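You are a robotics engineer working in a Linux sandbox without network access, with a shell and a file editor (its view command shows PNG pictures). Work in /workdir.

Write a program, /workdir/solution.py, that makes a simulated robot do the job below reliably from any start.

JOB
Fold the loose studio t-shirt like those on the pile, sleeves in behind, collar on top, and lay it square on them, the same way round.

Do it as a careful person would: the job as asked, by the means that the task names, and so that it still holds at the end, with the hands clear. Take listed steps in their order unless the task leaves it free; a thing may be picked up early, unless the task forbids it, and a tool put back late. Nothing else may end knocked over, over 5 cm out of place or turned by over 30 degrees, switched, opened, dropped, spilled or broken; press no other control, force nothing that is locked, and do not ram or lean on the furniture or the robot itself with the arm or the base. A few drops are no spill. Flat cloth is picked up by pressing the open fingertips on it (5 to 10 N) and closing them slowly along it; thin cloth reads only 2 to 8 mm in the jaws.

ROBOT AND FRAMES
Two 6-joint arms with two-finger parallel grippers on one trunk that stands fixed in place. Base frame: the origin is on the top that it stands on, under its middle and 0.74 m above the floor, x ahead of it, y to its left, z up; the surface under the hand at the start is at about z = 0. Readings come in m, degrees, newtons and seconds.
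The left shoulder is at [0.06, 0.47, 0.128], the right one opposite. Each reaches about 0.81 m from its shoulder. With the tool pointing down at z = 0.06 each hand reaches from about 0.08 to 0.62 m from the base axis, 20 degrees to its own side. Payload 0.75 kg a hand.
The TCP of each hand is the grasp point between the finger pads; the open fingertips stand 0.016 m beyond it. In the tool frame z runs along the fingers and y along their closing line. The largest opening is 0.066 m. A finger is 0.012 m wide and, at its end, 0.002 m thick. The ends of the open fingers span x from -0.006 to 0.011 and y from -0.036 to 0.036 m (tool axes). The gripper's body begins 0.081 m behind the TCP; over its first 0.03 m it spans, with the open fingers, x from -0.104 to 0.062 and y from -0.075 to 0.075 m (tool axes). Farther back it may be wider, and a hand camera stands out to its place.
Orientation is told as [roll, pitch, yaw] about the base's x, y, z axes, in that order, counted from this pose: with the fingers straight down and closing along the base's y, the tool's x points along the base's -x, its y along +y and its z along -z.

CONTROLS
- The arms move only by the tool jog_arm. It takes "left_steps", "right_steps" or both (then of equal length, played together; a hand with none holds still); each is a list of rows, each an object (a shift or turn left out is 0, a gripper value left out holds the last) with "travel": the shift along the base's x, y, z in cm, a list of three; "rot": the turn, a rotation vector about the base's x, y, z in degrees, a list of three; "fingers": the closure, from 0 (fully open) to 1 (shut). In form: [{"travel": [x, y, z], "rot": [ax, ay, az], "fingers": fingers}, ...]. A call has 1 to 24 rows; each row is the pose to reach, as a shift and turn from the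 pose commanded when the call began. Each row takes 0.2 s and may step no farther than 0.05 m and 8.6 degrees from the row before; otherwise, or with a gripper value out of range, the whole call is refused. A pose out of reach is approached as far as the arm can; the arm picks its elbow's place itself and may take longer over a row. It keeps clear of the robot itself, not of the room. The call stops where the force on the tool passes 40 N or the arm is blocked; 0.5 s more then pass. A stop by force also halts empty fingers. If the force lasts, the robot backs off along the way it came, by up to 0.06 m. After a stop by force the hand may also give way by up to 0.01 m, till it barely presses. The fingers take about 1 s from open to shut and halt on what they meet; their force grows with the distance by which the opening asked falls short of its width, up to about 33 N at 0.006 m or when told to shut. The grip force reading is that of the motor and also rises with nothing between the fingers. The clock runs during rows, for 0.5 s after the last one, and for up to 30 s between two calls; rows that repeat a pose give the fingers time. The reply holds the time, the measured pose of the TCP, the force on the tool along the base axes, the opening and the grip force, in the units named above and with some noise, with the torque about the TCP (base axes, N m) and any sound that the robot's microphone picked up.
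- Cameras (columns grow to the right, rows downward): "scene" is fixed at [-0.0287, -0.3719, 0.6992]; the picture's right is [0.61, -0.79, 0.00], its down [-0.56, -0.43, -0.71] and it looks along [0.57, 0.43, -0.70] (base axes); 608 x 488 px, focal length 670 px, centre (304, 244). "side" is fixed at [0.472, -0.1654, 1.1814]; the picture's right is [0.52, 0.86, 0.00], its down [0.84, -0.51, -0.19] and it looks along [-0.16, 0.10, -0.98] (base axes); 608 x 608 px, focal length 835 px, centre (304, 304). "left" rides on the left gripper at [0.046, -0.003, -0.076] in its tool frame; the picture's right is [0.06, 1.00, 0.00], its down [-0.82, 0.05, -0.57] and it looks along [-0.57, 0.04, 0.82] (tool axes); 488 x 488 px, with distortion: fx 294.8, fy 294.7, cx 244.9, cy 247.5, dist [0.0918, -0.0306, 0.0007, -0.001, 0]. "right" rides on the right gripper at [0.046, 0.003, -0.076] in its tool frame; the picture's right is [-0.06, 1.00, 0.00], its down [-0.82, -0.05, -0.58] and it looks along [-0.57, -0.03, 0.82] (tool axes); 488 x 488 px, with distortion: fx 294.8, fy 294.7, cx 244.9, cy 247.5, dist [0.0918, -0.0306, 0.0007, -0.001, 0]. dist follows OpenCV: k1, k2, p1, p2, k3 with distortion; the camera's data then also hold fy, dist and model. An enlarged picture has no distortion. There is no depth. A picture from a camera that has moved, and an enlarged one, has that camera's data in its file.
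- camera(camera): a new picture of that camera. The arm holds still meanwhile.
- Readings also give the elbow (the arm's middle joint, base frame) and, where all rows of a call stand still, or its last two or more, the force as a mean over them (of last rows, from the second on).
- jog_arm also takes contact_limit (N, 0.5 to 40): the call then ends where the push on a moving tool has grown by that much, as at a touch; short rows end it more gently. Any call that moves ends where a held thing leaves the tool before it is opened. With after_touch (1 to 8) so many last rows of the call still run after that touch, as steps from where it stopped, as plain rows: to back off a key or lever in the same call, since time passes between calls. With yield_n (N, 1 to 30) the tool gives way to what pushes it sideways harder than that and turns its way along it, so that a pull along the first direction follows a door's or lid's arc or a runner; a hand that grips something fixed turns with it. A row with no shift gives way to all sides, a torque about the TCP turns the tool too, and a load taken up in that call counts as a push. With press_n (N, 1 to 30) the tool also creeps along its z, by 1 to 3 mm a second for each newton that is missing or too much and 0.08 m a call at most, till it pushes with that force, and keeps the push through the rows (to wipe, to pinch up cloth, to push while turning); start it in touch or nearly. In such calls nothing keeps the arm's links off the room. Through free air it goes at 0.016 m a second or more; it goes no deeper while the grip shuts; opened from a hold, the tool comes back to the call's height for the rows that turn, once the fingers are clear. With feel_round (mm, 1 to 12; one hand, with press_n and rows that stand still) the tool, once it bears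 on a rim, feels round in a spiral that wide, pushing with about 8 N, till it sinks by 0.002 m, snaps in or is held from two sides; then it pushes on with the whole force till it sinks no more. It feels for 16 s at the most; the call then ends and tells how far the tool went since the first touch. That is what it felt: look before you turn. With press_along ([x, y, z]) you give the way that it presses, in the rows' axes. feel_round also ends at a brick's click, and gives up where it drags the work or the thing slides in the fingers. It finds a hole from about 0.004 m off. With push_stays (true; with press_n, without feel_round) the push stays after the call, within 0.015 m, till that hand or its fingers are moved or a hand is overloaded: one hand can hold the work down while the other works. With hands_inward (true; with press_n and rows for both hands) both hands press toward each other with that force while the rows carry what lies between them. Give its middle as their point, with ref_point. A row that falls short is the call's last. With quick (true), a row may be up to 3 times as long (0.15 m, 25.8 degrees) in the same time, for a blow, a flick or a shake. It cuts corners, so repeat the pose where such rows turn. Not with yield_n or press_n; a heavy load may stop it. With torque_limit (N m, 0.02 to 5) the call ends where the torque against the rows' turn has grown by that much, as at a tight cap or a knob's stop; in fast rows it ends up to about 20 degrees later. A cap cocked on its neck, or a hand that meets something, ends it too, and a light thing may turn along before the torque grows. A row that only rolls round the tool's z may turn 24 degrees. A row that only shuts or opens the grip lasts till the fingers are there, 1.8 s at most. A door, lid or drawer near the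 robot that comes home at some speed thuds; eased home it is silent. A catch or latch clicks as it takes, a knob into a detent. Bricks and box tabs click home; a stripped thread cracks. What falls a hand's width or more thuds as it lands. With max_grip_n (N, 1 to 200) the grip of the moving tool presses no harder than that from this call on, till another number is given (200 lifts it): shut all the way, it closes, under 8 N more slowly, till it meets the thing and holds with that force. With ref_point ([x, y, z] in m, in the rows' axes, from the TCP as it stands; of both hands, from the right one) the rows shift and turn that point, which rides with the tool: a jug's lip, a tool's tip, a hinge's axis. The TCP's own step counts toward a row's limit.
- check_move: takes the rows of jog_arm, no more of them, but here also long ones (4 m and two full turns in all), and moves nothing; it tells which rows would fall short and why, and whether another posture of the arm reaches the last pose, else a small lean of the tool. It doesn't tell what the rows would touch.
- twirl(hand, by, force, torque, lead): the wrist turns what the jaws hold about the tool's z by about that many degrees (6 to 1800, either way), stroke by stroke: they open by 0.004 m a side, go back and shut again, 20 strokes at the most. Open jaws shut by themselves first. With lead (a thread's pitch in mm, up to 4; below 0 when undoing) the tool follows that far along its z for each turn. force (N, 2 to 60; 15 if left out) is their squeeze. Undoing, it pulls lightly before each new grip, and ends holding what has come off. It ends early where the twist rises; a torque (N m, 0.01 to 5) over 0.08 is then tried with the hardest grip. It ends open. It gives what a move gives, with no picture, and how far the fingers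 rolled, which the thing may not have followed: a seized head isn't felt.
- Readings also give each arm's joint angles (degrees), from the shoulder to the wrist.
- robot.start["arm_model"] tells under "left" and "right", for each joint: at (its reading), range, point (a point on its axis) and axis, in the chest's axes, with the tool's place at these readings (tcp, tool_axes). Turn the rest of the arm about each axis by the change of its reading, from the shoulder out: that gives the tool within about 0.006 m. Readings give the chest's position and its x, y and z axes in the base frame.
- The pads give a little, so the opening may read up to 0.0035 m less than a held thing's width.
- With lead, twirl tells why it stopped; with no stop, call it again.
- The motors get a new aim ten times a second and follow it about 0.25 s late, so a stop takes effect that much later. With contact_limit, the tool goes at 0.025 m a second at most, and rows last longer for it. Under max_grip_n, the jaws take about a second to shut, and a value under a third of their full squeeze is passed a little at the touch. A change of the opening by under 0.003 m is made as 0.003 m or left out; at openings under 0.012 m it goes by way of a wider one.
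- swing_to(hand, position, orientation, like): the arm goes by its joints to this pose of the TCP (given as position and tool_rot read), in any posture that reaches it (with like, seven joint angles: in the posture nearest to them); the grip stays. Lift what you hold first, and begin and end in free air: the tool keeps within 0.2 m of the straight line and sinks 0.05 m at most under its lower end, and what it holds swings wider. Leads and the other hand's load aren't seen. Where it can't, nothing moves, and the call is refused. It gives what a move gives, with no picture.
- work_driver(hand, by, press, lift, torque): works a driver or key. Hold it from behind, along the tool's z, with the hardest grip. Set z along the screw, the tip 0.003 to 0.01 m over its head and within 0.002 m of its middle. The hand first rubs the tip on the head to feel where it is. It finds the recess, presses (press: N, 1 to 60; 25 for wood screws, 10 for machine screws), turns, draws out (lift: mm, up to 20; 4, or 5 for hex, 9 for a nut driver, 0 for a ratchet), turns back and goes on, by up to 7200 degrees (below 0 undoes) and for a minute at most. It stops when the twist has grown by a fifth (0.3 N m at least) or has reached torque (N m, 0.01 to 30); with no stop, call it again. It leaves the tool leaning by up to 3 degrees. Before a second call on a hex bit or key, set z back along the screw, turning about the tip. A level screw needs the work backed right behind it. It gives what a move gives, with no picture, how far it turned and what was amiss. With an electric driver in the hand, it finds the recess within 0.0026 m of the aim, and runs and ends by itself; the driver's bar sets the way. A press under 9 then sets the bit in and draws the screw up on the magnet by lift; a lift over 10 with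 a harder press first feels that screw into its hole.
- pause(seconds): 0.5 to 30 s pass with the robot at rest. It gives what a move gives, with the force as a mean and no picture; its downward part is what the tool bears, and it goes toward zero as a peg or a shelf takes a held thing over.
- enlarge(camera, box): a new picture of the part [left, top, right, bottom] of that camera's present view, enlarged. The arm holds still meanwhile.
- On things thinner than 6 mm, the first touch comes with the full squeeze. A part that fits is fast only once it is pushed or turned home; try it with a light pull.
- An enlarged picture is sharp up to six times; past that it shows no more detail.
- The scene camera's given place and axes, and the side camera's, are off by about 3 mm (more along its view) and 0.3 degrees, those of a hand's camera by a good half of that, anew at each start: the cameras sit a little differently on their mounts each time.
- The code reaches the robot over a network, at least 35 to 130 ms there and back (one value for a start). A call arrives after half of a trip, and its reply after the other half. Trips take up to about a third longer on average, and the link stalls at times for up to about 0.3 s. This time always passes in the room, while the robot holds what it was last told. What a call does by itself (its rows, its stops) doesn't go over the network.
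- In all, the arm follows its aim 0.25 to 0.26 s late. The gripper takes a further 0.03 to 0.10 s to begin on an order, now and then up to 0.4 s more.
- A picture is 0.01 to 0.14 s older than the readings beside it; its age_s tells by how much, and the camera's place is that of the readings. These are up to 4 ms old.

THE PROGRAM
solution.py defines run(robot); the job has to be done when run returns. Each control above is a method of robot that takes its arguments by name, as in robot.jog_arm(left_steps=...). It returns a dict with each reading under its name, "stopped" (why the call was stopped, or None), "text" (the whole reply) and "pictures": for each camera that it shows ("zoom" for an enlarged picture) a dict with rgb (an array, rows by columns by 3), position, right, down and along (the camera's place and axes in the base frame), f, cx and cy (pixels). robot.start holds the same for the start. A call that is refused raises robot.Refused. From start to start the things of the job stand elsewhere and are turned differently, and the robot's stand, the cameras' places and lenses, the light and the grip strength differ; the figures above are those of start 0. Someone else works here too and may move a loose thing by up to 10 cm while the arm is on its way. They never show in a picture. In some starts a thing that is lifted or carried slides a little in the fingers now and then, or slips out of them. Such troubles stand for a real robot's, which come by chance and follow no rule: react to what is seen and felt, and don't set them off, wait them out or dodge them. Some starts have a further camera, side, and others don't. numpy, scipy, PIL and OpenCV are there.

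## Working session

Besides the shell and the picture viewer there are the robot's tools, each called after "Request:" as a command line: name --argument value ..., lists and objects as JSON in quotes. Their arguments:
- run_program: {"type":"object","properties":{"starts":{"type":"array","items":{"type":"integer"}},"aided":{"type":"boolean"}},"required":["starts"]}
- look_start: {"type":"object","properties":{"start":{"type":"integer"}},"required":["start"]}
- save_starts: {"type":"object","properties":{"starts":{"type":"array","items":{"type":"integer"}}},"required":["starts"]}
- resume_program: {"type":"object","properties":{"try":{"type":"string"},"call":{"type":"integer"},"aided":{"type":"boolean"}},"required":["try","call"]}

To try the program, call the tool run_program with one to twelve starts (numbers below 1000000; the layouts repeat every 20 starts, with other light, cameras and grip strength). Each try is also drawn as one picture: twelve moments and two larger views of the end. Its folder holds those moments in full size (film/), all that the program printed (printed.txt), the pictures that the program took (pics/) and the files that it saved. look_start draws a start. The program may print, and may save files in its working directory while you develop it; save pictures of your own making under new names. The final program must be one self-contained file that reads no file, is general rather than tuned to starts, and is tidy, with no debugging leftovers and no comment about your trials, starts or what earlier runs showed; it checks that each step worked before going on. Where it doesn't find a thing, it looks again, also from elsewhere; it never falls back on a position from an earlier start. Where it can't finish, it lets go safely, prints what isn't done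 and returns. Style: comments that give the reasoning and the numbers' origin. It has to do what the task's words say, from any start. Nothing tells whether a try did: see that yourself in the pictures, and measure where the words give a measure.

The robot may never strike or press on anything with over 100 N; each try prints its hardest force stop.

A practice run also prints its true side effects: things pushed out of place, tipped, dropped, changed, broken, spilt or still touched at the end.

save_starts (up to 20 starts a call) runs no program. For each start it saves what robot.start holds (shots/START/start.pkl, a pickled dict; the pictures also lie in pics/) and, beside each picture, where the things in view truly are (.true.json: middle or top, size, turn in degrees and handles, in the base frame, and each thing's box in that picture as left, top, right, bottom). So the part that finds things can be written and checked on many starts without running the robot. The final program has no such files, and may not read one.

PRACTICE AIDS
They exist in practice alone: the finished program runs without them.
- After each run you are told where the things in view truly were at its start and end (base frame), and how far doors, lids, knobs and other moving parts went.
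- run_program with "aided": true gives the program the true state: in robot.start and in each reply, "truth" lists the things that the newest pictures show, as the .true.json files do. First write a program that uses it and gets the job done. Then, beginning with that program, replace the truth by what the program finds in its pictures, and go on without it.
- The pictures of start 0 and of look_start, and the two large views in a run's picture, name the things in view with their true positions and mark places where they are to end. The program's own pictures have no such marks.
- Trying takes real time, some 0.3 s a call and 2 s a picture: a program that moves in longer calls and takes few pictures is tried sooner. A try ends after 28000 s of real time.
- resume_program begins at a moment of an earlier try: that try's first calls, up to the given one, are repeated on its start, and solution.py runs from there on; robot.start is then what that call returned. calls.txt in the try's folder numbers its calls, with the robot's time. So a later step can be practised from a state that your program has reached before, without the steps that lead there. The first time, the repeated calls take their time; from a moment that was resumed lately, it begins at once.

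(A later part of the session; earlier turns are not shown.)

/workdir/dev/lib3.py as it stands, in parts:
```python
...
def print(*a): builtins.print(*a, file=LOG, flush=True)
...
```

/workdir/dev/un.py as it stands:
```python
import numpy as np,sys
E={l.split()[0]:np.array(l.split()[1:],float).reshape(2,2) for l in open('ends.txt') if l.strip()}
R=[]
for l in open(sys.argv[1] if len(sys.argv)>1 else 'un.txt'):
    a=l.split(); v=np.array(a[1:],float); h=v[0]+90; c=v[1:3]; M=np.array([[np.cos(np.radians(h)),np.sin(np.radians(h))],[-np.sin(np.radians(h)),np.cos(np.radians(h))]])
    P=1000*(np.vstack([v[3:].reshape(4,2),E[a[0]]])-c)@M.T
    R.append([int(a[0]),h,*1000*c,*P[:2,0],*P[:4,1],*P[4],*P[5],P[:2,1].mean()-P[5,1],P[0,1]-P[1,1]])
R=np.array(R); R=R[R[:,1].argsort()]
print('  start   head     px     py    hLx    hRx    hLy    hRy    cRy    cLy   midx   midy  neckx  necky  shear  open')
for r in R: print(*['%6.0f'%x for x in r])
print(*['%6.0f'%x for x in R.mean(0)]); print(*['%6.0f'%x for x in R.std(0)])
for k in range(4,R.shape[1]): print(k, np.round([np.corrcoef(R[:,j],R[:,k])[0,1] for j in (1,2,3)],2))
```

```bash
cd /workdir/dev; cat >> ends.txt <<'E'
8201 0.239 0.231 0.317 0.209
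8223 0.244 0.238 0.333 0.228
8248 0.265 0.318 0.352 0.304
8270 0.236 0.248 0.306 0.301
8291 0.317 0.233 0.393 0.281
8312 0.256 0.203 0.335 0.247
8334 0.185 0.233 0.273 0.226
8356 0.312 0.287 0.395 0.294
8378 0.265 0.237 0.357 0.231
8399 0.285 0.26 0.369 0.256
E
cat > un86.txt <<'E'
8201 -107 0.249 0.219 0.357 0.251 0.339 0.163 0.254 0.293 0.257 0.177
8223 -102 0.255 0.233 0.345 0.255 0.34 0.173 0.265 0.288 0.269 0.196
8248 -95 0.274 0.321 0.37 0.323 0.361 0.27 0.277 0.362 0.291 0.28
8270 -55 0.24 0.257 0.3 0.347 0.334 0.297 0.199 0.303 0.291 0.238
8291 -65 0.325 0.23 0.397 0.29 0.435 0.227 0.302 0.281 0.372 0.215
8312 -60 0.256 0.228 0.315 0.305 0.361 0.222 0.27 0.236 0.306 0.225
8334 -86 0.196 0.229 0.286 0.271 0.291 0.181 0.186 0.277 0.241 0.214
8356 -68 0.325 0.286 0.387 0.395 0.437 0.278 0.294 0.348 0.356 0.257
8378 -95 0.277 0.237 0.369 0.25 0.365 0.186 0.286 0.289 0.299 0.194
8399 -84 0.299 0.262 0.382 0.35 0.402 0.224 0.288 0.32 0.322 0.218
E
python3 un.py un86.txt | head -13; cat ../runs/086_*/printed.txt; OMP_NUM_THREADS=1 python3 uv.py 086 8201,8223,8248,8270,8291,8312,8334,8356,8378,8399; cmp final_085.py ../solution.py && echo same
```

```text
  start   head     px     py    hLx    hRx    hLy    hRy    cRy    cLy   midx   midy  neckx  necky  shear  open
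  8201    -17    249    219     94    102     62    -27     72    -38    -13      9     68     10      7     89
  8223    -12    255    233     83     96     40    -41     56    -33    -12      3     77     11    -12     81
  8248     -5    274    321     95     91     10    -43     41    -39     -9     -4     79    -10     -6     54
  8378     -5    277    237     91     92     21    -43     53    -41    -12     -1     80      1    -12     64
  8334      4    196    229     93     91     36    -55     49    -18    -11      5     77     -8     -1     90
  8399      6    299    262     92     98     79    -49     59    -46    -14     -1     69    -13     28    127
  8356     22    325    286     98    101     78    -49     69    -39    -12      6     68    -19     33    127
  8291     25    325    230     91     98     24    -49     56    -33     -6      6     83     17    -30     73
  8312     30    256    228     90     88     37    -58     -0    -28    -12    -22     78    -23     13     95
  8270     35    240    257    101    100     39    -21     61    -45     -8     -5     79     -2     11     60
  8301      8    270    250     93     96     43    -44     52    -36    -11     -0     76     -4      3     86
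    63     18     38     30      5      5     22     11     19      8      2      8      5     13     18     24
8201 outline back/front/left/right [-91  95  95 -94] true middle, neck [[-13, 9], [68, 10]]
8223 outline back/front/left/right [-95  91  94 -95] true middle, neck [[-12, 3], [77, 11]]
8248 outline back/front/left/right [-91 114  87 -95] true middle, neck [[-9, -4], [79, -10]]
8270 outline back/front/left/right [-104   90   87  -87] true middle, neck [[-8, -5], [79, -2]]
8291 outline back/front/left/right [-92 101  87 -80] true middle, neck [[-6, 6], [83, 17]]
8312 outline back/front/left/right [-99  84 105 -92] true middle, neck [[-12, -4], [78, -7]]
8334 outline back/front/left/right [-98  90  92 -88] true middle, neck [[-11, 5], [77, -8]]
8356 outline back/front/left/right [-92  94  92 -79] true middle, neck [[-12, 6], [68, -19]]
8378 outline back/front/left/right [ -97   82   82 -101] true middle, neck [[-12, -1], [80, 1]]
8399 outline back/front/left/right [-95  88  88 -94] true middle, neck [[-14, -1], [69, -13]]
same
```

View /workdir/view/m.png

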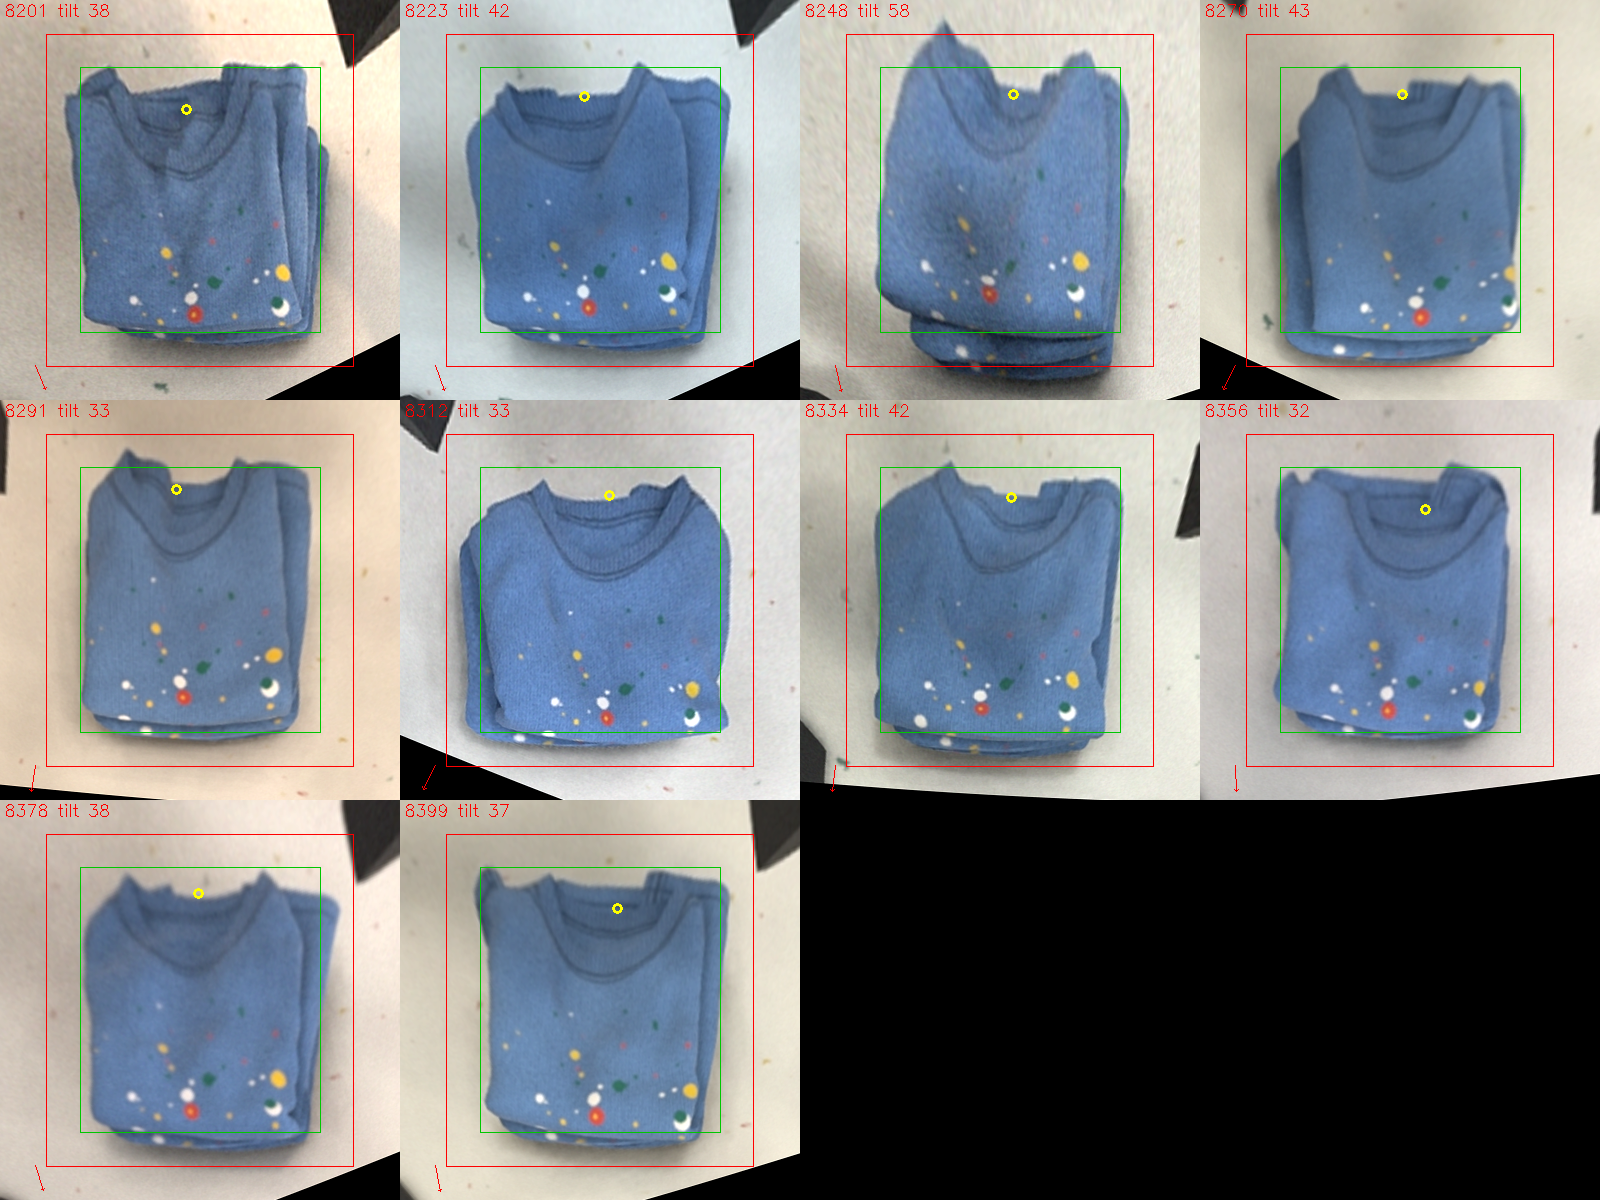

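```bash
cd /workdir/runs; ls 086_start8248/film | tail -6; python3 - <<'E'
import cv2,numpy as np
rows=[]
for s in (8248,8312):
    im=cv2.imread(f'/workdir/runs/086_start{s}/film.png'); h,w=im.shape[:2]; print(im.shape)
    rows.append(im[int(h*0.52):])
cv2.imwrite('/workdir/view/m.png',np.vstack(rows))
E
```

```text
06_73s.png
07_82s.png
08_91s.png
09_106s.png
10_122s.png
11_134s.png
(1000, 1280, 3)
(1000, 1280, 3)
```

View /workdir/view/m.png

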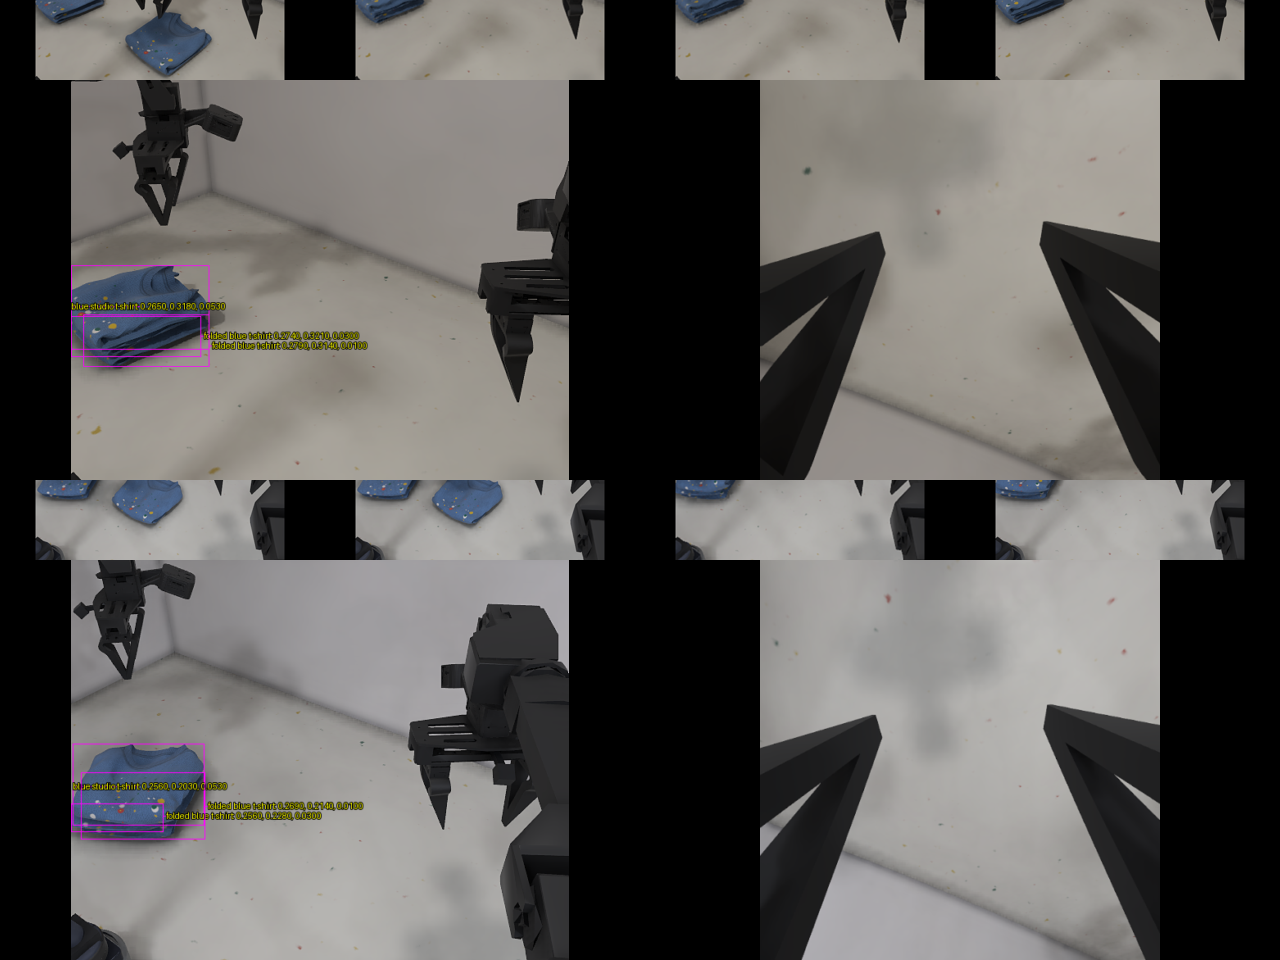

